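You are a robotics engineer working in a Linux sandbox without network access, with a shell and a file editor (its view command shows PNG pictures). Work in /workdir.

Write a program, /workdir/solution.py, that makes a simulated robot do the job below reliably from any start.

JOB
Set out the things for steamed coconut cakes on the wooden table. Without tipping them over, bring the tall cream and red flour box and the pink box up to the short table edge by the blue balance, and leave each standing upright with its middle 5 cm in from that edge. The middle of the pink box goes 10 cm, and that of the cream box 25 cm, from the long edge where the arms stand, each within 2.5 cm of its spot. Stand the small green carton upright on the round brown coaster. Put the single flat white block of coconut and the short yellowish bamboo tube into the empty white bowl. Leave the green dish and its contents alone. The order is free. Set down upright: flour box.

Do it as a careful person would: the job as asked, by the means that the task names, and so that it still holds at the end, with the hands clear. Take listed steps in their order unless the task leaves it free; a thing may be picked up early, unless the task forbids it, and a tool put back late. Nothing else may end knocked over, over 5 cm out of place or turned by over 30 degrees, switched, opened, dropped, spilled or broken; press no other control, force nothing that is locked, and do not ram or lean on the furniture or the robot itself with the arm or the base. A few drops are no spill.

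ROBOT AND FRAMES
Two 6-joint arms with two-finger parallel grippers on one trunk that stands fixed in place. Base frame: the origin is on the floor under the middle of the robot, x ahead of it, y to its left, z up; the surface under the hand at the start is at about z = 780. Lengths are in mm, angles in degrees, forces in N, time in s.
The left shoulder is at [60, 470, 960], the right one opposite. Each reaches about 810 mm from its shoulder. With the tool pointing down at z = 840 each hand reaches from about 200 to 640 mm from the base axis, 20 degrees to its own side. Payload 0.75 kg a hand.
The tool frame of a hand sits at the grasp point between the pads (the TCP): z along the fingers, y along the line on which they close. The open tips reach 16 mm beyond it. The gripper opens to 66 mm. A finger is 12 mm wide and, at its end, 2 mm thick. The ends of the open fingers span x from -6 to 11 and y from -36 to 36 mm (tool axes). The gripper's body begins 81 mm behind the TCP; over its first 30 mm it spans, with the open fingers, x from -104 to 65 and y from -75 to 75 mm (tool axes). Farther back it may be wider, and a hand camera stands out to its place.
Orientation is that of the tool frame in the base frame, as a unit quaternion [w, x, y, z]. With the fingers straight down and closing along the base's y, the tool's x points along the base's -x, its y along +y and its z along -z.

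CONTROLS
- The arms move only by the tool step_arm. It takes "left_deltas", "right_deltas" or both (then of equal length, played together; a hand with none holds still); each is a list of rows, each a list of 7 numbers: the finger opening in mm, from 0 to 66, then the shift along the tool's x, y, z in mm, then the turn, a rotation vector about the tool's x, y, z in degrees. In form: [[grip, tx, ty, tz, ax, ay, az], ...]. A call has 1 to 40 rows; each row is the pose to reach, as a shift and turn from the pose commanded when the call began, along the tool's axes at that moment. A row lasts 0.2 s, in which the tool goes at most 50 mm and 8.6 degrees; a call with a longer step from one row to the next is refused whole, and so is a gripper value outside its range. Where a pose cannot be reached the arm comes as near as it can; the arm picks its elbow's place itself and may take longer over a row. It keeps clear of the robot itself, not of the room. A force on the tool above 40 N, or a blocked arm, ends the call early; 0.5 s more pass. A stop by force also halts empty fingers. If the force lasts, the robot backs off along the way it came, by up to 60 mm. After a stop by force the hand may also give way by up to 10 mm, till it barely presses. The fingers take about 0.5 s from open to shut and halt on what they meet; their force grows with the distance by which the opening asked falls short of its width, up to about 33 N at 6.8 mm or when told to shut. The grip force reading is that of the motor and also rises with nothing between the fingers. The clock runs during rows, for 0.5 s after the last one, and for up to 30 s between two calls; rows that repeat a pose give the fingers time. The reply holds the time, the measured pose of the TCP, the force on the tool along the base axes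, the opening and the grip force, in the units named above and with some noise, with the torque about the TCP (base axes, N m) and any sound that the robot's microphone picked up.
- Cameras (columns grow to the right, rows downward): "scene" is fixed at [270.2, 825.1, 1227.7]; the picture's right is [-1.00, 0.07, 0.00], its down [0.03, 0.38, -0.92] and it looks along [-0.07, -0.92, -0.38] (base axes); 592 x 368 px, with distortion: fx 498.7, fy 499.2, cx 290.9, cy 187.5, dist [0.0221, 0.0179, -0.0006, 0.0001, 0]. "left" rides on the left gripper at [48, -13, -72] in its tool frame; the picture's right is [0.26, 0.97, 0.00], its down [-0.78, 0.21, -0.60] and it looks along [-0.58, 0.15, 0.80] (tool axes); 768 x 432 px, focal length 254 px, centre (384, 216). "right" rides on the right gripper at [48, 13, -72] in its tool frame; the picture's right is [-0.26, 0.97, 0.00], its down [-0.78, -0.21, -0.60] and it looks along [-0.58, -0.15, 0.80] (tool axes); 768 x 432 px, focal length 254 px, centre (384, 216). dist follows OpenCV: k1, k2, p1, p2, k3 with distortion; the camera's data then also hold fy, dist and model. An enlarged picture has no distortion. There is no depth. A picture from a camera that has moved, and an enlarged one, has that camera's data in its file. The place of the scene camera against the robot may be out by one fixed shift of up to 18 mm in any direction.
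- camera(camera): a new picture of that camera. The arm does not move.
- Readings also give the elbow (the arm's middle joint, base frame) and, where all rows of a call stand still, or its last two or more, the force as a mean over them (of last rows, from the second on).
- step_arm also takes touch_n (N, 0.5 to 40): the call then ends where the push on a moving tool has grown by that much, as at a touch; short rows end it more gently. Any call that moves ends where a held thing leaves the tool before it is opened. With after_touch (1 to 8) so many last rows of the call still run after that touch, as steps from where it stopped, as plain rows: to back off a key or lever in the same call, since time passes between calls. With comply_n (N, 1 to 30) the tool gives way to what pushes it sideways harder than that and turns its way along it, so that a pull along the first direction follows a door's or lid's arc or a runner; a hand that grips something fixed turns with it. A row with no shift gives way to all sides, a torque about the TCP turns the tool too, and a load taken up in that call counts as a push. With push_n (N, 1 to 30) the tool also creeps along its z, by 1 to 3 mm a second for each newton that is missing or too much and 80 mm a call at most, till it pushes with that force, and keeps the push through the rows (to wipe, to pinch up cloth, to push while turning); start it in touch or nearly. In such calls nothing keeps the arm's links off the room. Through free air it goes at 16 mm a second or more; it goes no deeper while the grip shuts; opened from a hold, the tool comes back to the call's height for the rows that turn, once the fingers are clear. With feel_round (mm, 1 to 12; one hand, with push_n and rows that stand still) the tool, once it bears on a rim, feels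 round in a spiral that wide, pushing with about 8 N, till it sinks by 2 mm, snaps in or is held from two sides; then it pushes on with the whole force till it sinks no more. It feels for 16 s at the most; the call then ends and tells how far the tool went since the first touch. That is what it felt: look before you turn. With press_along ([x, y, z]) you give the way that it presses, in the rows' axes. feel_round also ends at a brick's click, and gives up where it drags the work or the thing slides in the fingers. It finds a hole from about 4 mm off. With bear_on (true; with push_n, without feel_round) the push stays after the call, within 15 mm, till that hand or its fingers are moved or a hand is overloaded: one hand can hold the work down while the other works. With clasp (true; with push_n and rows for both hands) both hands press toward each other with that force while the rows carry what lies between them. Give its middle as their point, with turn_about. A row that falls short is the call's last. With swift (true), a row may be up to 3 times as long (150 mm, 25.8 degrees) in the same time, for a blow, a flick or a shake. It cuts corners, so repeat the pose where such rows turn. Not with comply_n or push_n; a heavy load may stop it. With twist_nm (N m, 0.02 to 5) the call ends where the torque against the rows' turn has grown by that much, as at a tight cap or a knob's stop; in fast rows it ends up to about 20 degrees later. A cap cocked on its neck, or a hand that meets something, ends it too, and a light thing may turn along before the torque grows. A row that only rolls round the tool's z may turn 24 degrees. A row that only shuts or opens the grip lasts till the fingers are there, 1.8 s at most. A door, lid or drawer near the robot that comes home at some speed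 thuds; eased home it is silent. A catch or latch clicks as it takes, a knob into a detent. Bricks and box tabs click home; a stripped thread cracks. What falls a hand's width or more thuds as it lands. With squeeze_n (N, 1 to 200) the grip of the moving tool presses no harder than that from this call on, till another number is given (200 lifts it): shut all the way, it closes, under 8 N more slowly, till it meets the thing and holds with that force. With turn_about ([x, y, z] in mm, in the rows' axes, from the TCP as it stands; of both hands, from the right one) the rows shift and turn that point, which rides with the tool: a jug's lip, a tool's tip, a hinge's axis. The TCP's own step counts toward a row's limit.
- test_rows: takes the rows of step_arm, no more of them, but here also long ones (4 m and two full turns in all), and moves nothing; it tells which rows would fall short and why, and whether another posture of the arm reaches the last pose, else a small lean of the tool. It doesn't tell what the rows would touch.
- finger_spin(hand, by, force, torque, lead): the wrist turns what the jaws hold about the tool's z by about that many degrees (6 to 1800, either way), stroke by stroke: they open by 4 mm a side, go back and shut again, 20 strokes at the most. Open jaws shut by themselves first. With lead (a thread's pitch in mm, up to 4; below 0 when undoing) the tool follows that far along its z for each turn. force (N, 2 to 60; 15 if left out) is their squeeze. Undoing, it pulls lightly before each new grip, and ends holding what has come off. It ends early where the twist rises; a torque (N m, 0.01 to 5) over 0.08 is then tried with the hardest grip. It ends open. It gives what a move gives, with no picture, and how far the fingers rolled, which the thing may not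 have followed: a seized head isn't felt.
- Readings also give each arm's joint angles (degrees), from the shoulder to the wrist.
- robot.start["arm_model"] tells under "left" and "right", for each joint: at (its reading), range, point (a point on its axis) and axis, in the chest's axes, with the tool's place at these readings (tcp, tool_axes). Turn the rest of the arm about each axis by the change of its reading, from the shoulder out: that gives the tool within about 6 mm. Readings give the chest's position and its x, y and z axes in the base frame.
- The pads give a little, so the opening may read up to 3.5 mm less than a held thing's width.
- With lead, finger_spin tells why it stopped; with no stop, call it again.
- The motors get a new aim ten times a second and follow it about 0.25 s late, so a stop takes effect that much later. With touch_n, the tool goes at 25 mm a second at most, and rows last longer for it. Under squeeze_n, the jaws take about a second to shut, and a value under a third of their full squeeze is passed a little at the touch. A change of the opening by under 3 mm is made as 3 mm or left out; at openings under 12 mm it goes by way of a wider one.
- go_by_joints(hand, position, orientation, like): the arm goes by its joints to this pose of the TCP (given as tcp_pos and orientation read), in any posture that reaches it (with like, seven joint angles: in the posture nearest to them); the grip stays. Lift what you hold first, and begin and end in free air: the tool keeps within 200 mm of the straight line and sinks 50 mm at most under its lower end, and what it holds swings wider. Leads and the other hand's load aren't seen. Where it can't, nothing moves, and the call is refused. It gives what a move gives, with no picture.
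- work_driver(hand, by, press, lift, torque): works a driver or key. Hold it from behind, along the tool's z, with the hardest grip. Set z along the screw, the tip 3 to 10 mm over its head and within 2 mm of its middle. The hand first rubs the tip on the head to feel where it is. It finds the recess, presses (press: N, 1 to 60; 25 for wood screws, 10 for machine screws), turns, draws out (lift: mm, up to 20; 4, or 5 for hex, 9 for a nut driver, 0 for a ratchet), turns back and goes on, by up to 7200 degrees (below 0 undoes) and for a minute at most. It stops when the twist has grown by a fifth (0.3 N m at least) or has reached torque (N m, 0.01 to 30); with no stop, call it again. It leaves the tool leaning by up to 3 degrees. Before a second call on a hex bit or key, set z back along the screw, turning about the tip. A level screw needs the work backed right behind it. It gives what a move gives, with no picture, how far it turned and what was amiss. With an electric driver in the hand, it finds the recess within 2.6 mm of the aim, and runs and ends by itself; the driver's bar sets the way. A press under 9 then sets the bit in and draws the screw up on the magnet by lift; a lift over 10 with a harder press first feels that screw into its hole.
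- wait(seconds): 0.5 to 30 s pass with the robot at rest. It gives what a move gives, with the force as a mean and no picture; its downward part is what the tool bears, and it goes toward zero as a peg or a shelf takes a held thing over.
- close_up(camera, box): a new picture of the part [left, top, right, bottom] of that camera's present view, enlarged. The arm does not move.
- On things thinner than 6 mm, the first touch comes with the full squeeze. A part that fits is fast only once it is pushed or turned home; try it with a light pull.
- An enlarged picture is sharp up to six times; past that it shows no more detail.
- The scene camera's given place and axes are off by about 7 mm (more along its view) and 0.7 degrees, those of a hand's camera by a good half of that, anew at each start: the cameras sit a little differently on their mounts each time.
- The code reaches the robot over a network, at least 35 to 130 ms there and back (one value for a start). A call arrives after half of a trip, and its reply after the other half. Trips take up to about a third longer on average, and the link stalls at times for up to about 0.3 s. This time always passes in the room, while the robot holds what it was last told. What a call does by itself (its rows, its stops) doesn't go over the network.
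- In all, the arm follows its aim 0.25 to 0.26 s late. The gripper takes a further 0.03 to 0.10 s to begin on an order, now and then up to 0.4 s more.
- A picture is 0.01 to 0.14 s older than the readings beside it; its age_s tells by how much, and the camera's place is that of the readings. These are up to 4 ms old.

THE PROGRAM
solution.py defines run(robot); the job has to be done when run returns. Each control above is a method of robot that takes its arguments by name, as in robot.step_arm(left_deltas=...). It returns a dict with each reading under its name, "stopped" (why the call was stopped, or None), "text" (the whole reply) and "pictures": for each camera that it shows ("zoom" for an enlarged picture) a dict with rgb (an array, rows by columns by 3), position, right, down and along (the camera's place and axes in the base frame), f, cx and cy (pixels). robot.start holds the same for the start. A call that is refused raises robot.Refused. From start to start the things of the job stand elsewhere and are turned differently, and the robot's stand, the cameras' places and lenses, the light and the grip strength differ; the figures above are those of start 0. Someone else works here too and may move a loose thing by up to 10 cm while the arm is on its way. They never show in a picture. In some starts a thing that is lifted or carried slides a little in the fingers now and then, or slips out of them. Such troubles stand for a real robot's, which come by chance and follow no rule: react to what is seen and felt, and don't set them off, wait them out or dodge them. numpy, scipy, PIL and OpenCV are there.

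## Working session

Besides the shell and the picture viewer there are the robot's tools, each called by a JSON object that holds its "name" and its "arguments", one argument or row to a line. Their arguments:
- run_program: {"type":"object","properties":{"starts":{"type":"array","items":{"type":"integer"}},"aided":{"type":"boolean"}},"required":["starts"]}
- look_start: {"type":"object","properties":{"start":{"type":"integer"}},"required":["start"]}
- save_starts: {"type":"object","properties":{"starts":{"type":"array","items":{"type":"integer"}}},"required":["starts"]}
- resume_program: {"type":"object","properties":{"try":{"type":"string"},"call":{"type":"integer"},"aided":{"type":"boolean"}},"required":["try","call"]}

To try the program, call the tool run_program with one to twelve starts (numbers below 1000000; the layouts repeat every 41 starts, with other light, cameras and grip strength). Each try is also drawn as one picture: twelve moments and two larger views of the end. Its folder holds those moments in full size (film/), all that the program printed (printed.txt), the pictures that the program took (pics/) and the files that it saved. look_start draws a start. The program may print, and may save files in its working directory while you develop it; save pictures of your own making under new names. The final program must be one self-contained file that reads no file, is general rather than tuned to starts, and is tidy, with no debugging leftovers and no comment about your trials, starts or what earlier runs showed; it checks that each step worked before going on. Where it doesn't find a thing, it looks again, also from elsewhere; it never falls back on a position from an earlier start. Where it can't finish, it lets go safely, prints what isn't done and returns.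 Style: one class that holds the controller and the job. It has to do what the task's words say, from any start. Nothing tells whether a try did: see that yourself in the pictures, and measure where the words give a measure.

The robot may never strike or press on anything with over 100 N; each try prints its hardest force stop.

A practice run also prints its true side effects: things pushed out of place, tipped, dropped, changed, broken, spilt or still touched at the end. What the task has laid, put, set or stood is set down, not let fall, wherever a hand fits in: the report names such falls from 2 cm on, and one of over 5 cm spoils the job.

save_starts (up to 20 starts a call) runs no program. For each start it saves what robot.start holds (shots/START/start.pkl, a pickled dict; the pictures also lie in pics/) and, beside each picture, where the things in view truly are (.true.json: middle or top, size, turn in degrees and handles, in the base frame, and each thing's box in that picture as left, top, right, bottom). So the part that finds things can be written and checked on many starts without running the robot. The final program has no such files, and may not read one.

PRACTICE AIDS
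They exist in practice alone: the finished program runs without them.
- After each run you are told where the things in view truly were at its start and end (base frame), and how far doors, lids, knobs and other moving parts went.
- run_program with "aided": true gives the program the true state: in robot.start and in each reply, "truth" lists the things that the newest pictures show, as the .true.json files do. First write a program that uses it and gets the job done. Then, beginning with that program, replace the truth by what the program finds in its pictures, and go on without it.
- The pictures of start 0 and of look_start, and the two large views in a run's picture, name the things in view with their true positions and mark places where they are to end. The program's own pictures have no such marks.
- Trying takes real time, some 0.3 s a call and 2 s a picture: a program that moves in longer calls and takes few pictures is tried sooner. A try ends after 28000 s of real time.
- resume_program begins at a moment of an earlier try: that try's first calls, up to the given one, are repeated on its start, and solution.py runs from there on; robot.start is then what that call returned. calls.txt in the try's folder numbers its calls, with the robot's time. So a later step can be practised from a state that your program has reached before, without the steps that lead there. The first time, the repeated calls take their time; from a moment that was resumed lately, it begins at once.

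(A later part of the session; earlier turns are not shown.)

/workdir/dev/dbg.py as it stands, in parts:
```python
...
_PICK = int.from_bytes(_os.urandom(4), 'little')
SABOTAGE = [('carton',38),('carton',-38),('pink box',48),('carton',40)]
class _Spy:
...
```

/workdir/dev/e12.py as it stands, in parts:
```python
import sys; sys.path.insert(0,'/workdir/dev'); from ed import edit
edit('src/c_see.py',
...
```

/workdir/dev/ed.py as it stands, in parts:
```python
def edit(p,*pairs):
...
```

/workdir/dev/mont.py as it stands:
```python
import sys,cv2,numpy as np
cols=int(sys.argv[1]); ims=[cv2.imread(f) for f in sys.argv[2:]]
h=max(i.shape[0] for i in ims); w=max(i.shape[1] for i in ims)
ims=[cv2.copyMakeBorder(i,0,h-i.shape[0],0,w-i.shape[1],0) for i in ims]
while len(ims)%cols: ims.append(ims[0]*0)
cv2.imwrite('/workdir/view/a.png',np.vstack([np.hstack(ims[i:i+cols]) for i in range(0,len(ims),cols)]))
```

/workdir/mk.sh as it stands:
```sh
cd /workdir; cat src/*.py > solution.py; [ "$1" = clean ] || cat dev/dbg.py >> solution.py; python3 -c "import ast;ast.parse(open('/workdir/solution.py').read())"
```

```bash
cd /workdir && for s in 293 297 294 290; do echo == $s; grep -A14 -m1 "SABOTAGE" runs/029_start$s/log.txt | grep -v "look [lr] .*| None  *|  *$" | cut -c1-170; grep -E "PICK carton" runs/029_start$s/log.txt | cut -c1-130; done
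```

```text
== 293
[130 153] SABOTAGE ('carton', 40) [ 519.  -241.7  891.2  -49.7   54.3]
[132 159] PRINT Trouble: the carton has slipped out.
[134 163]   grip 66.0 -> 66.0 0.0 [ 472.4 -182.9  953.7  -49.5   55.3]
[136 164]   look r [ 472.  -183.4  954.4  -49.8   55.4] res [ 0.4 -0.3 -0.  -0.1 -0.2 -0.1] | carton   | cart0.7:0.35 
[136 164] LOOKFOR carton
[139 169]   look r [ 434.1 -169.8 1075.3   31.8   -1.3] res [ 0.3 -0.2 -0.7 -0.   0.4  0. ] | None   | cart1.0:0.19 coco0.9:0.69 
[139 169]   -> True [ 503.6 -225.5  807.5] 
[139 169] PICK carton right [ 501.4 -223.   825.8  130.5  -25. ] -> [ 456.9 -134.4  844.4   10.5   65. ] coaster w35.0 c9
[142 176]   look r [ 451.9 -178.9 1012.1   66.6  -10. ] res [ 0.6  0.2 -0.3 -0.2  0.4 -0.1] | carton   | cart1.0:0.92 
[145 179]   look r [ 465.2 -190.6  945.9  101.5  -18.3] res [-0.1 -0.9 -0.2 -0.2  0.1 -0.3] | carton   | cart1.0:0.95 
[148 182]   look r [ 481.7 -197.2  896.   130.8  -25.1] res [ 0.9 -1.2 -1.  -0.2 -0.1 -0.3] | carton   | cart1.0:0.97 
[151 185]   look r [ 488.6 -209.2  862.5  130.6  -25.1] res [ 0.8 -0.9 -0.6 -0.1 -0.1 -0.1] | carton   | cart1.0:0.98 
[154 190]   grip 0 -> 34.6 12.0 [ 501.4 -225.3  823.3  129.9  -25.2]
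[157 192]   look r [ 502.3 -225.8  843.4  129.5  -25.4] res [ 0.8 -1.1 -0.3 -0.2 -0.1 -0.1] | None  | held  w34.6 |  
[160 197]   look r [ 497.  -216.3  856.2  115.5  -20.3] res [ 0.2 -0.3  0.1  0.   0.   0. ] | coaster  | held  w34.6 |  
[113 129] PICK carton right [ 521.5 -246.3  864.7  -52.9   15. ] -> [ 472.9 -131.4  870.9    7.1   15. ] coaster w35.0 c4
[139 169] PICK carton right [ 501.4 -223.   825.8  130.5  -25. ] -> [ 456.9 -134.4  844.4   10.5   65. ] coaster w35.0 c9
== 297
[113 139] SABOTAGE ('carton', 40) [473.9 -52.5 901.5  26.5  54.5]
[115 145] PRINT Trouble: the carton has slipped out.
[117 148]   grip 66.0 -> 66.0 0.1 [404.  -84.3 965.8  27.3  56.3]
[119 150]   look r [407.1 -84.5 966.6  26.8  56.6] res [ 1.3  0.3 -0.1 -0.   0.1 -0. ] | carton   | cart0.6:0.27 
[119 150] LOOKFOR carton
[123 157]   look l [ 278.7   54.2 1047.1  -44.7   26.8] res [ 0.1  0.4 -0.5 -0.1 -0.1 -0.1] | None   | cart1.0:0.13 
[123 157]   -> True [458.  -62.8 807.5] 
[123 157] PICK carton right [453.8 -64.7 825.1  24.3  35. ] -> [262.6 -12.3 845.6 -20.7 -55. ] coaster w35.0 c9
[127 165]   look r [ 293.4 -261.6 1044.1   10.6    8.8] res [-0.2 -0.3  0.   0.1  0.  -0.1] | carton   | cart0.2:0.96 
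[130 168]   look r [ 363.  -163.7  955.4   18.8   23.3] res [ 0.1  0.7 -0.7 -0.  -0.1 -0.2] | carton   | cart0.9:0.95 
[133 171]   look r [411.4 -84.1 890.   24.6  35. ] res [ 0.2 -0.  -0.7  0.1  0.1  0.1] | carton   | cart0.9:0.99 
[136 173]   look r [432.  -76.9 862.   26.7  35.5] res [ 0.1  0.1 -0.8  0.1  0.1  0.1] | carton   | cart0.8:0.99 
[139 178]   grip 0 -> 34.8 13.5 [456.3 -65.7 824.4  26.6  35.2]
[142 181]   look r [455.  -66.6 846.4  26.7  34.5] res [ 0.3  0.3 -1.4  0.2  0.1 -0. ] | None  | held  w34.8 |  
[145 186]   look r [431.  -54.4 847.2  13.   26.6] res [ 0.2 -0.  -0.2  0.1  0.  -0. ] | coaster  | held  w34.8 |  
[98 117] PICK carton right [472.8 -53.4 864.6  27.4  15. ] -> [244.6  -7.5 870.7  42.4  15. ] coaster w35.0 c2
[123 157] PICK carton right [453.8 -64.7 825.1  24.3  35. ] -> [262.6 -12.3 845.6 -20.7 -55. ] coaster w35.0 c9
== 294
[109 129] SABOTAGE ('carton', -38) [499.8 -62.  890.3  -4.3   1.6]
[111 135] PRINT Trouble: the carton has slipped out.
[113 139]   grip 66.0 -> 66.1 0.0 [477.1 -79.5 993.6  -4.5   2.4]
[115 140]   look r [473.1 -81.3 991.8  -5.1   2.3] res [-2.6 -1.  -2.1 -0.   0.1 -0.5] | carton   | cart1.0:0.04 dish0.3:0.51 
[115 140] LOOKFOR carton
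[118 144]   look r [ 322.5  -34.3 1076.7   12.7   16.9] res [ 0.8  0.  -0.7 -0.   0.1 -0. ] | None   | cart1.0:0.15 
[118 144]   -> True [522.6 -82.3 807.5] 
[118 144] PICK coconut left [288.  261.8 800.4 -76.3   0. ] -> [436.8 107.8 815.5 -76.3   0. ] bowl w40.0 c10
[122 156]   look l [ 247.6  313.5 1029.4  -25.4   -2.5] res [-0.4  0.1  0.3 -0.  -0.1 -0.1] | coconut   | coco1.0:0.88 
[125 159]   look l [269.2 282.5 932.8 -53.6  -1.2] res [-0.6 -0.9 -0.1  0.  -0.  -0. ] | coconut   | coco1.0:0.87 coas0.2:0.51 
[128 162]   look l [287.9 261.4 858.4 -76.8  -0.1] res [-0.8 -0.8 -0.4 -0.1  0.1 -0.1] | coconut   | dish0.2:0.63 coco1.0:0.87 coas1.0:0.66 
[131 164]   look l [288.2 262.9 825.4 -76.8  -0.2] res [-0.4 -0.6  0.7 -0.1 -0.  -0.1] | coconut   | coco1.0:0.89 coas0.5:0.36 
[134 169]   grip 0 -> 39.5 9.0 [286.3 263.5 798.1 -76.2  -0.3]
[137 172]   look l [286.4 262.5 821.6 -75.9  -0.5] res [-0.3 -0.4 -0.3  0.   0.  -0.1] | None  | held  w39.5 | coas0.3:0.25 MOVED ['coaster']
[139 173]   look l [286.9 262.3 822.2 -76.1  -0.5] res [-0.3 -0.4 -0.1  0.   0.1 -0.1] | None  | held  w39.5 | dish0.2:0.57 coas0.3:0.19 
[91 105] PICK carton right [527.9 -45.  863.   -8.2  40. ] -> [ 330.3 -120.   869.2   21.8   40. ] coaster w35.0 c6
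== 290
[110 140] SABOTAGE ('carton', -38) [581.2 -92.6 894.3  -3.8  17.7]
[112 146] PRINT Trouble: the carton has slipped out.
[114 150]   grip 66.0 -> 66.1 0.0 [ 535.8 -108.7 1034.4   -5.3   18.5]
[116 151]   look r [ 534.3 -108.4 1033.9   -5.2   18.5] res [-0.9  0.1 -1.2 -0.1  0.1 -0.1] | carton   | cart0.9:0.38 
[116 151] LOOKFOR carton
[119 156]   look r [ 359.2  -19.  1072.2   19.6   30. ] res [ 1.2  0.1 -0.   0.2  0.1 -0.1] | None   | cart1.0:0.41 
[119 156]   -> True [ 613.8 -101.3  807.5] 
[119 156] PICK coconut left [ 284.8  232.2  800.1 -118.6   15. ] -> [464.8  78.  815.2 -58.6  15. ] bowl w40.0 c12
[123 168]   look l [ 251.   318.2 1052.5  -31.4    4.7] res [ 0.4 -0.1  0.1  0.2 -0.   0.1] | coconut   | coco1.0:0.84 
[126 171]   look l [265.4 294.7 986.8 -60.6   8. ] res [ 0.   0.2  0.1  0.2 -0.   0. ] | coconut   | coco1.0:0.79 coas0.4:0.57 
[129 174]   look l [276.8 269.2 923.4 -89.7  11.5] res [ 0.3 -0.  -0.2  0.2  0.   0. ] | coconut   | dish0.3:0.68 coco1.0:0.78 coas1.0:0.70 
[132 177]   look l [ 293.3  246.4  858.5 -118.4   14.9] res [0.5 0.3 0.1 0.2 0.1 0.2] | coconut   | coco1.0:0.86 coas1.0:0.68 
[135 180]   look l [ 286.6  238.8  824.  -119.3   15.2] res [ 0.4  0.3 -0.2  0.2  0.   0.1] | coconut   | coco1.0:0.78 
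[138 185]   grip 0 -> 39.5 8.8 [ 284.5  233.8  799.5 -118.7   15.1]
[141 188]   look l [ 283.9  233.2  824.2 -118.6   15.1] res [ 0.3 -0.1 -0.   0.  -0.   0.1] | None  | held  w39.5 | coco1.0:0.65 
[92 114] PICK carton right [626.3 -80.6 861.5  -5.   55. ] -> [ 320.9 -123.9  867.6   25.    55. ] coaster w35.0 c10
```

```bash
cd /workdir && for f in $(grep -l "has slipped out" runs/*/log.txt); do if ! grep -q SABOTAGE $f; then echo "== $f"; grep -E -A8 "has slipped out" $f | grep -E "slipped|grip 66|  -> |PICK" | cut -c1-110 | tr '\n' '|' | sed -E 's/ +/ /g; s/PRINT Trouble: //g' | cut -c1-330; echo; fi; done
```

```text
== runs/014_start19/log.txt
[144 179] the coconut has slipped out.|[146 183] grip 66.0 -> 66.0 0.1 [336.8 226.7 939. -27.5 -15. ]|[151 187] -> True [324.6 234.2 788. ] err[1.6 4.2 0. ]/0|[151 187] PICK coconut left [322.6 234.6 800.2 -11.7 15. ] -> [388.9 104.9 815.2 -11.7 15. ] bowl w40.0 c11|

== runs/014_start20/log.txt
[165 206] the coconut has slipped out.|[167 209] grip 66.0 -> 66.0 0.0 [345. 51. 901.3 61.6 11.9]|[173 218] -> True [348.8 55.7 788. ] err[1.8 1.7 0. ]/3|[173 218] PICK coconut right [348.3 54.4 800.4 65.7 10. ] -> [447.2 -74.4 815.4 65.7 10. ] bowl w60.0 c20|

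== runs/015_start30/log.txt
[143 174] the coconut has slipped out.|[145 177] grip 66.0 -> 66.0 0.1 [278.3 215.9 887. -16.9 9.7]|[150 182] -> True [284.4 212.1 788. ] err[1.4 0.1 0. ]/0|[150 182] PICK coconut left [283. 212.4 800.4 -12.6 10. ] -> [422.4 46.9 815.4 -12.6 10. ] bowl w40.0 c14|

== runs/016_start161/log.txt
[152 183] the coconut has slipped out.|[158 189] -> True [534.5 260.6 788. ] |[158 189] PICK coconut left [534.6 261.3 800.5 -99.3 5. ] -> [452.7 102.6 815.5 -69.3 5. ] bowl w40.0 c11|[231 278] the tube has slipped out.|[233 282] grip 66.0 -> 65.5 0.1 [ 445.1 108.5 1055.7 -61. 0.6]|[238 286] -> True [528.6 93.3 800. ] |

== runs/016_start163/log.txt
[205 262] the tube has slipped out.|[207 266] grip 66.0 -> 66.1 0.0 [ 414.7 43.6 1054.4 -15.4 10.1]|[212 272] -> True [397. 23.3 831. ] |

== runs/021_start229/log.txt
[154 189] the coconut has slipped out.|[156 193] grip 66.0 -> 66.1 0.1 [ 339. 137.9 942.6 -102.3 14.6]|[161 198] -> True [341.6 117.9 788. ] |[161 198] PICK coconut left [339.5 118.3 800.2 -10.5 15. ] -> [440.2 65.7 815.2 -10.5 15. ] bowl w60.0 c21|

== runs/021_start234/log.txt
[296 349] the coconut has slipped out.|[298 352] grip 66.0 -> 66.1 0.1 [325.9 342. 895.9 -0.8 -0.6]|[303 358] -> True [311. 352.1 788. ] |[303 358] PICK coconut left [310.3 352.1 800.5 0. 5. ] -> [361.2 193.5 815.5 0. 5. ] bowl w40.0 c15|

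== runs/021_start236/log.txt
[197 246] the tube has slipped out.|[199 249] grip 66.0 -> 65.6 0.2 [351.6 21. 971.7 -57. 10.8]|[204 254] -> True [359.2 9.6 815. ] |[204 254] PICK tube left [358.5 10.8 836.9 -60. 10. ] -> [492.5 93.9 867.9 -60. 10. ] bowl w40.0 c5|

== runs/022_start243/log.txt
[190 227] the tube has slipped out.|[192 231] grip 66.0 -> 66.0 0.0 [247.6 103.2 934.4 -61. 4.5]|[197 237] -> True [252.9 91.8 815. ] |[197 237] PICK tube left [252.6 92.4 837. -60. 5. ] -> [453.3 103.2 868. -60. 5. ] bowl w40.0 c5|

== runs/022_start250/log.txt
[192 235] the tube has slipped out.|[194 238] grip 66.0 -> 66.0 0.0 [ 402.5 -170.9 1011.3 37.7 11.7]|[199 243] -> True [ 425.9 -219.1 800. ] |[199 243] PICK tube right [ 426. -219.8 800.5 105. 5. ] -> [439.1 -43.5 831.5 90. 5. ] bowl w40.0 c|

== runs/023_start259/log.txt
[236 266] the tube has slipped out.|[238 270] grip 66.0 -> 66.1 0.2 [ 451.7 62.5 1023.4 -46.2 15.6]|[243 274] -> True [474.7 41.7 846. ] |

== runs/024_start273/log.txt
[223 274] the tube has slipped out.|[225 278] grip 66.0 -> 65.6 0.1 [ 329. 264.5 1000.5 -24.1 -0.7]|[230 284] -> True [330.2 223.5 800. ] |[230 284] PICK tube left [328.2 237.5 797.6 -81.9 50. ] -> [ 271.9 225.2 797.6 -103.5 50. ] None w40.0 c2|

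== runs/026_start287/log.txt
[156 182] the coconut has slipped out.|[158 186] grip 66.0 -> 65.8 0.1 [302.8 196. 956. -0.2 -5.1]|[163 190] -> True [289.7 206.6 800. ] |[163 190] PICK coconut left [289.1 206.9 800.5 -21.9 5. ] -> [366.3 85.1 815.5 -21.9 5. ] bowl w16.0 c6|

== runs/028_start287/log.txt
[204 243] the coconut has slipped out.|[206 246] grip 66.0 -> 65.5 0.0 [280.1 225.5 932.5 6.7 0.1]|[211 251] -> True [261.8 242.4 788. ] |[211 251] PICK coconut left [261.8 242.4 800.5 17.4 0. ] -> [366.5 85.1 815.5 -12.6 0. ] bowl w40.0 c16|
```

```bash
cd /workdir && python3 - <<'EOF'
import sys; sys.path.insert(0,'/workdir/dev'); from ed import edit
edit('dev/dbg.py',("SABOTAGE = [('carton',38),('carton',-38),('pink box',48),('carton',40)]","SABOTAGE = [('tube',160),('tube',135),('tube',120),('tube',105),('tube',90)]"))
EOF
sh mk.sh; grep -n "^SABOTAGE" solution.py
```

```text
1445:SABOTAGE = [('tube',160),('tube',135),('tube',120),('tube',105),('tube',90)]
```

{"name": "run_program", "arguments": {
  "starts": [298,299,300,301,302,303,304,305]
}}

```text
start 298: the program ran to its end; ended at 298 s after 243 calls; force stops 0; side effects: none; picture: runs/030_start298/film.png
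truly, at the start (base frame, mm): jelly powder box middle [379.0, -295.0, 845.0], turned 0.0 degrees; rice flour box middle [523.0, -357.0, 870.0], turned 0.0 degrees; coconut milk carton middle [545.0, -189.0, 835.0], turned -132.0 degrees; coaster middle [350.0, -151.0, 783.0], turned 12.0 degrees; coconut piece middle [343.0, 146.0, 788.0], turned -2.0 degrees; egg bowl middle [519.0, 50.0, 816.0], turned 0.0 degrees; bamboo tube middle [401.0, -6.0, 815.0], turned 117.0 degrees; balance weight plate middle [510.0, -600.0, 861.0], turned to 0.0 degrees (shut 0.0, open 12.0); balance beam middle [620.0, -600.0, 832.0], turned to -0.0 degrees (shut 0.0, open 7.0); dumpling middle [402.0, 346.0, 801.0], turned -13.0 degrees; balance goods pan middle [730.0, -600.0, 885.0], turned to 0.0 degrees (shut 0.0, open 12.0)
truly, at the end (base frame, mm): jelly powder box middle [300.0, -398.0, 845.0], turned 0.0 degrees; wooden table top [625.0, 300.0, 780.0], turned 0.0 degrees; rice flour box middle [450.0, -400.0, 870.0], turned 0.0 degrees; coconut milk carton middle [352.0, -150.0, 841.0], turned -103.0 degrees; coaster middle [350.0, -150.0, 783.0], turned 12.0 degrees; coconut piece middle [519.0, 49.0, 803.0], turned -32.0 degrees; egg bowl middle [519.0, 50.0, 816.0], turned 0.0 degrees; bamboo tube middle [521.0, 48.0, 846.0], turned 91.0 degrees; dumpling tray middle [449.0, 380.0, 796.0], turned 0.0 degrees
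truly, parts that move: balance weight plate turns from 0 (shut) to 12 (open) degrees: 0 at the start, 0 to 0 on the way, 0 at the end; balance beam turns from 0 (shut) to 7 (open) degrees: -0 at the start, -0 to -0 on the way, -0 at the end; balance goods pan turns from 0 (shut) to 12 (open) degrees: 0 at the start, 0 to 0 on the way, 0 at the end
Trouble: the tube has slipped out.
All is set out.

start 299: the program ran to its end; ended at 331 s after 266 calls; force stops 0; side effects: none; picture: runs/030_start299/film.png
truly, at the start (base frame, mm): jelly powder box middle [408.0, -273.0, 845.0], turned 0.0 degrees; rice flour box middle [538.0, -366.0, 870.0], turned 0.0 degrees; coconut milk carton middle [565.0, -228.0, 835.0], turned 38.0 degrees; coaster middle [236.0, -231.0, 783.0], turned -97.0 degrees; coconut piece middle [331.0, 169.0, 788.0], turned 32.0 degrees; egg bowl middle [440.0, -10.0, 816.0], turned 0.0 degrees; bamboo tube middle [245.0, 89.0, 815.0], turned 33.0 degrees; balance weight plate middle [510.0, -550.0, 861.0], turned to 0.0 degrees (shut 0.0, open 12.0); dumpling middle [390.0, 260.0, 799.0], turned 0.0 degrees; dumpling middle [323.0, 286.0, 801.0], turned -13.0 degrees; tempeh slice middle [610.0, 74.0, 791.0], turned 0.0 degrees; tempeh slice middle [610.0, 110.0, 791.0], turned 0.0 degrees; tempeh dish middle [610.0, 110.0, 795.0], turned 0.0 degrees; dumpling tray middle [370.0, 320.0, 796.0], turned 0.0 degrees; dumpling middle [428.0, 320.0, 801.0], turned -22.0 degrees; tempeh slice middle [610.0, 146.0, 791.0], turned 0.0 degrees
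truly, at the end (base frame, mm): jelly powder box middle [300.0, -349.0, 845.0], turned 0.0 degrees; wooden table top [625.0, 350.0, 780.0], turned 0.0 degrees; rice flour box middle [448.0, -351.0, 870.0], turned 0.0 degrees; coconut milk carton middle [235.0, -230.0, 841.0], turned 84.0 degrees; coaster middle [236.0, -230.0, 783.0], turned -97.0 degrees; egg bowl middle [440.0, -10.0, 816.0], turned 0.0 degrees; bamboo tube middle [441.0, -9.0, 846.0], turned 39.0 degrees; dumpling middle [324.0, 354.0, 801.0], turned 85.0 degrees; dumpling middle [323.0, 286.0, 801.0], turned -13.0 degrees; dumpling middle [387.0, 370.0, 799.0], turned -28.0 degrees; dumpling tray middle [370.0, 320.0, 796.0], turned 0.0 degrees; dumpling middle [390.0, 260.0, 799.0], turned 0.0 degrees; dumpling middle [428.0, 320.0, 801.0], turned -22.0 degrees; balance weight plate middle [510.0, -550.0, 861.0], turned to 0.0 degrees (shut 0.0, open 12.0)
truly, parts that move: balance weight plate turns from 0 (shut) to 12 (open) degrees: 0 at the start, 0 to 0 on the way, 0 at the end; balance beam turns from 0 (shut) to 7 (open) degrees: -0 at the start, -0 to -0 on the way, -0 at the end; balance goods pan turns from 0 (shut) to 12 (open) degrees: 0 at the start, 0 to 0 on the way, 0 at the end
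Trouble: the tube has slipped out.
All is set out.

start 300: the program ran to its end; ended at 307 s after 250 calls; force stops 0; side effects: none; picture: runs/030_start300/film.png
truly, at the start (base frame, mm): jelly powder box middle [379.0, -273.0, 845.0], turned 0.0 degrees; wooden table top [625.0, 300.0, 780.0], turned 0.0 degrees; rice flour box middle [524.0, -391.0, 870.0], turned 0.0 degrees; coconut milk carton middle [549.0, -115.0, 835.0], turned 106.0 degrees; coaster middle [362.0, -158.0, 783.0], turned 17.0 degrees; coconut piece middle [481.0, 218.0, 788.0], turned 126.0 degrees; egg bowl middle [473.0, 45.0, 816.0], turned -173.0 degrees; bamboo tube middle [308.0, 110.0, 815.0], turned 157.0 degrees; dumpling middle [439.0, 320.0, 799.0], turned 0.0 degrees; dumpling middle [372.0, 346.0, 801.0], turned -13.0 degrees
truly, at the end (base frame, mm): jelly powder box middle [302.0, -399.0, 845.0], turned 0.0 degrees; wooden table top [625.0, 300.0, 780.0], turned 0.0 degrees; rice flour box middle [452.0, -399.0, 870.0], turned 0.0 degrees; coconut milk carton middle [362.0, -157.0, 841.0], turned 107.0 degrees; coaster middle [362.0, -158.0, 783.0], turned 17.0 degrees; coconut piece middle [475.0, 41.0, 803.0], turned 127.0 degrees; egg bowl middle [473.0, 45.0, 816.0], turned -173.0 degrees; bamboo tube middle [475.0, 43.0, 829.0], turned 63.0 degrees; dumpling middle [372.0, 346.0, 801.0], turned -13.0 degrees; dumpling middle [439.0, 320.0, 799.0], turned 0.0 degrees; dumpling tray middle [419.0, 380.0, 796.0], turned 0.0 degrees
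truly, parts that move: balance weight plate turns from 0 (shut) to 12 (open) degrees: 0 at the start, 0 to 0 on the way, 0 at the end; balance beam turns from 0 (shut) to 7 (open) degrees: -0 at the start, -0 to -0 on the way, -0 at the end; balance goods pan turns from 0 (shut) to 12 (open) degrees: 0 at the start, 0 to 0 on the way, 0 at the end
Trouble: the tube has slipped out.
All is set out.

start 301: the program ran to its end; ended at 347 s after 272 calls; force stops 0; side effects: none; picture: runs/030_start301/film.png
truly, at the start (base frame, mm): jelly powder box middle [376.0, -349.0, 845.0], turned 0.0 degrees; rice flour box middle [524.0, -291.0, 870.0], turned 0.0 degrees; coconut milk carton middle [570.0, -135.0, 835.0], turned -45.0 degrees; coaster middle [433.0, -143.0, 783.0], turned 156.0 degrees; coconut piece middle [480.0, 140.0, 788.0], turned -79.0 degrees; egg bowl middle [490.0, 14.0, 816.0], turned 0.0 degrees; bamboo tube middle [317.0, 124.0, 815.0], turned 107.0 degrees; dumpling middle [440.0, 284.0, 799.0], turned 0.0 degrees; dumpling middle [373.0, 310.0, 801.0], turned -13.0 degrees; balance weight plate middle [560.0, -600.0, 861.0], turned to 0.0 degrees (shut 0.0, open 12.0); dumpling tray middle [420.0, 344.0, 796.0], turned 0.0 degrees; dumpling middle [374.0, 378.0, 801.0], turned 85.0 degrees; tempeh slice middle [660.0, 98.0, 791.0], turned 0.0 degrees
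truly, at the end (base frame, mm): jelly powder box middle [347.0, -397.0, 845.0], turned 0.0 degrees; rice flour box middle [496.0, -400.0, 870.0], turned 0.0 degrees; coconut milk carton middle [434.0, -143.0, 841.0], turned -45.0 degrees; coaster middle [433.0, -143.0, 783.0], turned 156.0 degrees; coconut piece middle [488.0, 6.0, 803.0], turned -50.0 degrees; egg bowl middle [490.0, 14.0, 816.0], turned 0.0 degrees; bamboo tube middle [487.0, 9.0, 829.0], turned 42.0 degrees; dumpling tray middle [420.0, 344.0, 796.0], turned 0.0 degrees
truly, parts that move: balance weight plate turns from 0 (shut) to 12 (open) degrees: 0 at the start, 0 to 0 on the way, 0 at the end; balance beam turns from 0 (shut) to 7 (open) degrees: -0 at the start, -0 to -0 on the way, -0 at the end; balance goods pan turns from 0 (shut) to 12 (open) degrees: 0 at the start, 0 to 0 on the way, 0 at the end
Trouble: the tube has slipped out.
All is set out.

start 302: the program ran to its end; ended at 300 s after 251 calls; force stops 0; side effects: none; picture: runs/030_start302/film.png
truly, at the start (base frame, mm): jelly powder box middle [329.0, -375.0, 845.0], turned 0.0 degrees; wooden table top [625.0, 300.0, 780.0], turned 0.0 degrees; rice flour box middle [562.0, -361.0, 870.0], turned 0.0 degrees; coconut milk carton middle [578.0, -199.0, 835.0], turned 115.0 degrees; coaster middle [441.0, -168.0, 783.0], turned -44.0 degrees; coconut piece middle [315.0, 179.0, 788.0], turned -87.0 degrees; egg bowl middle [506.0, 50.0, 816.0], turned 0.0 degrees; bamboo tube middle [220.0, 19.0, 815.0], turned -66.0 degrees; dumpling middle [389.0, 346.0, 801.0], turned -13.0 degrees; dumpling middle [456.0, 320.0, 799.0], turned 0.0 degrees
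truly, at the end (base frame, mm): jelly powder box middle [301.0, -399.0, 845.0], turned 0.0 degrees; wooden table top [625.0, 300.0, 780.0], turned 0.0 degrees; rice flour box middle [450.0, -399.0, 870.0], turned 0.0 degrees; coconut milk carton middle [439.0, -167.0, 841.0], turned 101.0 degrees; coaster middle [441.0, -168.0, 783.0], turned -44.0 degrees; coconut piece middle [505.0, 52.0, 803.0], turned -42.0 degrees; egg bowl middle [506.0, 50.0, 816.0], turned 0.0 degrees; bamboo tube middle [507.0, 49.0, 846.0], turned -79.0 degrees; dumpling middle [389.0, 346.0, 801.0], turned -13.0 degrees; dumpling middle [390.0, 414.0, 801.0], turned 85.0 degrees; dumpling middle [456.0, 320.0, 799.0], turned 0.0 degrees; dumpling tray middle [436.0, 380.0, 796.0], turned 0.0 degrees; dumpling middle [453.0, 430.0, 799.0], turned -28.0 degrees; dumpling middle [494.0, 380.0, 801.0], turned -22.0 degrees
truly, parts that move: balance weight plate turns from 0 (shut) to 12 (open) degrees: 0 at the start, 0 to 0 on the way, 0 at the end; balance beam turns from 0 (shut) to 7 (open) degrees: -0 at the start, -0 to -0 on the way, -0 at the end; balance goods pan turns from 0 (shut) to 12 (open) degrees: 0 at the start, 0 to 0 on the way, 0 at the end; tea urn tap turns from 0 (shut) to 55 (open) degrees: -0 at the start, -0 to -0 on the way, -0 at the end
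Trouble: the tube has slipped out.
All is set out.

start 303: the program ran to its end; ended at 301 s after 244 calls; force stops 0; side effects: none; picture: runs/030_start303/film.png
truly, at the start (base frame, mm): jelly powder box middle [265.0, -182.0, 845.0], turned 0.0 degrees; wooden table top [625.0, 350.0, 780.0], turned 0.0 degrees; rice flour box middle [502.0, -189.0, 870.0], turned 0.0 degrees; coconut milk carton middle [545.0, -98.0, 835.0], turned 69.0 degrees; coaster middle [394.0, -98.0, 783.0], turned 174.0 degrees; coconut piece middle [418.0, 233.0, 788.0], turned 180.0 degrees; egg bowl middle [378.0, 73.0, 816.0], turned -93.0 degrees; bamboo tube middle [248.0, 4.0, 815.0], turned -40.0 degrees; tempeh slice middle [557.0, 184.0, 791.0], turned 0.0 degrees; tempeh slice middle [557.0, 220.0, 791.0], turned 0.0 degrees; tempeh dish middle [557.0, 220.0, 795.0], turned 0.0 degrees; dumpling middle [337.0, 370.0, 799.0], turned 0.0 degrees
truly, at the end (base frame, mm): jelly powder box middle [301.0, -350.0, 845.0], turned 0.0 degrees; rice flour box middle [447.0, -348.0, 870.0], turned -1.0 degrees; coconut milk carton middle [391.0, -98.0, 841.0], turned 100.0 degrees; coaster middle [394.0, -98.0, 783.0], turned 174.0 degrees; coconut piece middle [379.0, 75.0, 803.0], turned 166.0 degrees; egg bowl middle [378.0, 74.0, 816.0], turned -93.0 degrees; bamboo tube middle [385.0, 29.0, 837.0], turned -109.0 degrees; dumpling middle [270.0, 396.0, 801.0], turned -13.0 degrees; dumpling middle [337.0, 370.0, 799.0], turned 0.0 degrees; dumpling middle [271.0, 464.0, 801.0], turned 85.0 degrees; dumpling tray middle [317.0, 430.0, 796.0], turned 0.0 degrees; dumpling middle [334.0, 480.0, 799.0], turned -28.0 degrees; dumpling middle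 [375.0, 430.0, 801.0], turned -22.0 degrees; balance weight plate middle [510.0, -550.0, 861.0], turned to 0.0 degrees (shut 0.0, open 12.0)
truly, parts that move: balance weight plate turns from 0 (shut) to 12 (open) degrees: 0 at the start, 0 to 0 on the way, 0 at the end; balance beam turns from 0 (shut) to 7 (open) degrees: -0 at the start, -0 to -0 on the way, -0 at the end; balance goods pan turns from 0 (shut) to 12 (open) degrees: 0 at the start, 0 to 0 on the way, 0 at the end
Trouble: the tube has slipped out.
Trouble: the tube has slipped out.
All is set out.

start 304: the program ran to its end; ended at 396 s after 309 calls; force stops 0; side effects: none; picture: runs/030_start304/film.png
truly, at the start (base frame, mm): jelly powder box middle [298.0, -283.0, 845.0], turned 0.0 degrees; rice flour box middle [547.0, -324.0, 870.0], turned 0.0 degrees; coconut milk carton middle [534.0, -231.0, 835.0], turned -16.0 degrees; coaster middle [336.0, -142.0, 783.0], turned 99.0 degrees; coconut piece middle [241.0, 122.0, 788.0], turned -130.0 degrees; egg bowl middle [422.0, 2.0, 816.0], turned -4.0 degrees; bamboo tube middle [265.0, 13.0, 815.0], turned 55.0 degrees; balance weight plate middle [510.0, -550.0, 861.0], turned to 0.0 degrees (shut 0.0, open 12.0); dumpling middle [390.0, 266.0, 799.0], turned 0.0 degrees; dumpling middle [323.0, 292.0, 801.0], turned -13.0 degrees; tempeh slice middle [610.0, 80.0, 791.0], turned 0.0 degrees; dumpling tray middle [370.0, 326.0, 796.0], turned 0.0 degrees; tempeh slice middle [610.0, 116.0, 791.0], turned 0.0 degrees; tempeh dish middle [610.0, 116.0, 795.0], turned 0.0 degrees; dumpling middle [428.0, 326.0, 801.0], turned -22.0 degrees; dumpling middle [324.0, 360.0, 801.0], turned 85.0 degrees
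truly, at the end (base frame, mm): jelly powder box middle [301.0, -348.0, 845.0], turned 0.0 degrees; rice flour box middle [449.0, -347.0, 870.0], turned 0.0 degrees; coconut milk carton middle [336.0, -144.0, 841.0], turned 14.0 degrees; coaster middle [336.0, -142.0, 783.0], turned 99.0 degrees; coconut piece middle [422.0, 2.0, 803.0], turned -55.0 degrees; egg bowl middle [422.0, 2.0, 816.0], turned -4.0 degrees; bamboo tube middle [423.0, 3.0, 846.0], turned 45.0 degrees; dumpling tray middle [370.0, 326.0, 796.0], turned 0.0 degrees; balance weight plate middle [510.0, -550.0, 861.0], turned to 0.0 degrees (shut 0.0, open 12.0)
truly, parts that move: balance weight plate turns from 0 (shut) to 12 (open) degrees: 0 at the start, 0 to 0 on the way, 0 at the end; balance beam turns from 0 (shut) to 7 (open) degrees: -0 at the start, -0 to -0 on the way, -0 at the end; balance goods pan turns from 0 (shut) to 12 (open) degrees: 0 at the start, 0 to 0 on the way, 0 at the end
Trouble: the carton has slid in the fingers.
Trouble: the coconut has slipped out.
Trouble: the tube has slipped out.
All is set out.

start 305: the program ran to its end; ended at 336 s after 261 calls; force stops 0; side effects: none; picture: runs/030_start305/film.png
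truly, at the start (base frame, mm): jelly powder box middle [389.0, -276.0, 845.0], turned 0.0 degrees; wooden table top [625.0, 400.0, 780.0], turned 0.0 degrees; rice flour box middle [489.0, -115.0, 870.0], turned 0.0 degrees; coconut milk carton middle [603.0, 66.0, 835.0], turned -69.0 degrees; coaster middle [276.0, -57.0, 783.0], turned 81.0 degrees; coconut piece middle [272.0, 248.0, 788.0], turned -60.0 degrees; egg bowl middle [427.0, 200.0, 816.0], turned -166.0 degrees; bamboo tube middle [239.0, 159.0, 815.0], turned 32.0 degrees; dumpling middle [425.0, 420.0, 799.0], turned 0.0 degrees; tempeh slice middle [645.0, 234.0, 791.0], turned 0.0 degrees; dumpling middle [358.0, 446.0, 801.0], turned -13.0 degrees; tempeh slice middle [645.0, 270.0, 791.0], turned 0.0 degrees; tempeh dish middle [645.0, 270.0, 795.0], turned 0.0 degrees; balance weight plate middle [510.0, -500.0, 861.0], turned to 0.0 degrees (shut 0.0, open 12.0); tempeh slice middle [645.0, 306.0, 791.0], turned 0.0 degrees
truly, at the end (base frame, mm): jelly powder box middle [300.0, -299.0, 845.0], turned 0.0 degrees; wooden table top [625.0, 400.0, 780.0], turned 0.0 degrees; rice flour box middle [449.0, -298.0, 870.0], turned 0.0 degrees; coconut milk carton middle [274.0, -58.0, 841.0], turned -38.0 degrees; coaster middle [276.0, -57.0, 783.0], turned 80.0 degrees; coconut piece middle [428.0, 197.0, 803.0], turned -60.0 degrees; egg bowl middle [427.0, 200.0, 816.0], turned -166.0 degrees; bamboo tube middle [426.0, 201.0, 846.0], turned 29.0 degrees; dumpling middle [358.0, 446.0, 801.0], turned -13.0 degrees; dumpling middle [425.0, 420.0, 799.0], turned 0.0 degrees; dumpling middle [359.0, 514.0, 801.0], turned 85.0 degrees; dumpling tray middle [405.0, 480.0, 796.0], turned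 0.0 degrees; balance weight plate middle [510.0, -500.0, 861.0], turned to 0.0 degrees (shut 0.0, open 12.0); dumpling middle [422.0, 530.0, 799.0], turned -28.0 degrees; dumpling middle [463.0, 480.0, 801.0], turned -22.0 degrees
truly, parts that move: balance weight plate turns from 0 (shut) to 12 (open) degrees: 0 at the start, 0 to 0 on the way, 0 at the end; balance beam turns from 0 (shut) to 7 (open) degrees: -0 at the start, -0 to -0 on the way, -0 at the end; balance goods pan turns from 0 (shut) to 12 (open) degrees: 0 at the start, 0 to 0 on the way, 0 at the end; tea urn tap turns from 0 (shut) to 55 (open) degrees: -0 at the start, -0 to -0 on the way, -0 at the end
Trouble: the tube has slipped out.
All is set out.
```

```bash
cd /workdir && ls runs/030_start303/o*.jpg | tail -7 | tr '\n' ' '; grep -A14 "SABOTAGE" runs/030_start303/log.txt | grep -v "  look" | cut -c1-150; grep -E "STOP|slipped|->" runs/030_start303/log.txt | tail -5 | cut -c1-150; python3 dev/mont.py 2 $(ls runs/030_start303/o*.jpg | tail -6 | head -4)
```

```text
runs/030_start303/o222.jpg runs/030_start303/o225.jpg runs/030_start303/o228.jpg runs/030_start303/o231.jpg runs/030_start303/o236.jpg runs/030_start303/o239.jpg runs/030_start303/o243.jpg [190 221] SABOTAGE ('tube', 160) [258.7   3.1 891.2 -30.   10.4]
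[192 228] PRINT Trouble: the tube has slipped out.
[194 231]   grip 66.0 -> 66.0 0.0 [245.7   9.1 977.  -30.4  10.5]
[196 232] LOOKFOR tube
[200 240]   -> True [260.6   2.1 815. ] 
[200 240] PICK tube left [ 260.6    2.1  837.  -120.     0. ] -> [379.5  70.  868.  -90.    0. ] bowl w40.0 c6
[219 269]   grip 0 -> 40.4 9.2 [ 260.     3.8  834.4 -119.8    0. ]
[219 269]   grip 0 -> 40.4 9.2 [ 260.     3.8  834.4 -119.8    0. ]
[232 283] STOP stopped in row 4 (left hand): the held thing left the tool; the commanded pose is now the measured one
[232 283] PRINT Trouble: the tube has slipped out.
[234 287]   grip 66.0 -> 66.0 0.0 [ 379.5   69.9 1058.6  -90.     0.1]
[239 293]   -> True [379.5  70.2 846. ] 
```

View /workdir/view/a.png

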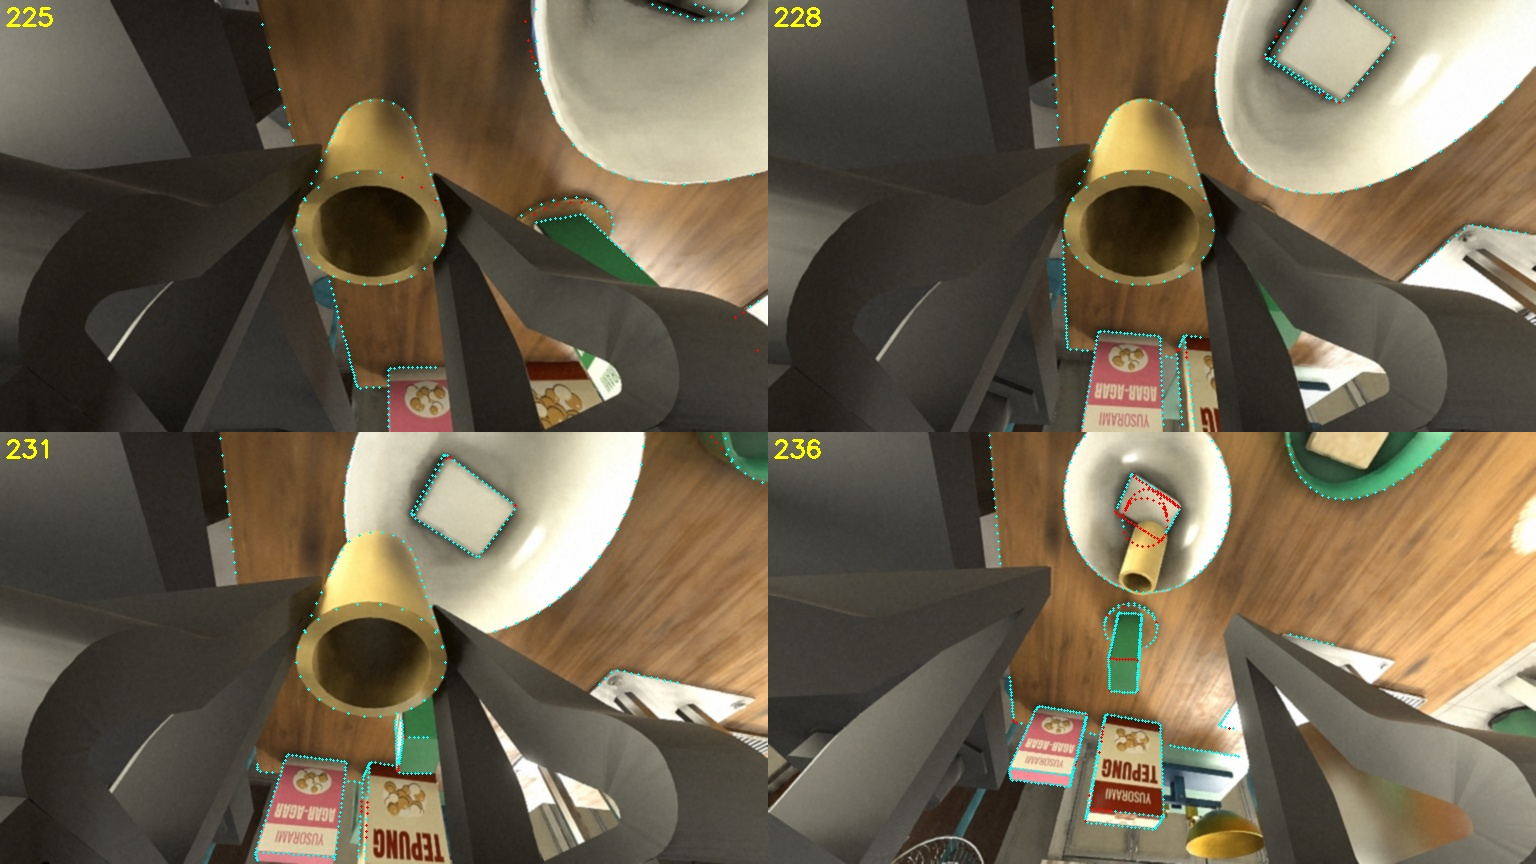

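```bash
cd /workdir && python3 - <<'EOF'
import sys; sys.path.insert(0,'/workdir/dev'); from ed import edit
edit('dev/dbg.py',("SABOTAGE = [('tube',160),('tube',135),('tube',120),('tube',105),('tube',90)]","SABOTAGE = []"))
EOF
sh mk.sh; grep -n "^SABOTAGE" solution.py
```

```text
1445:SABOTAGE = []
```

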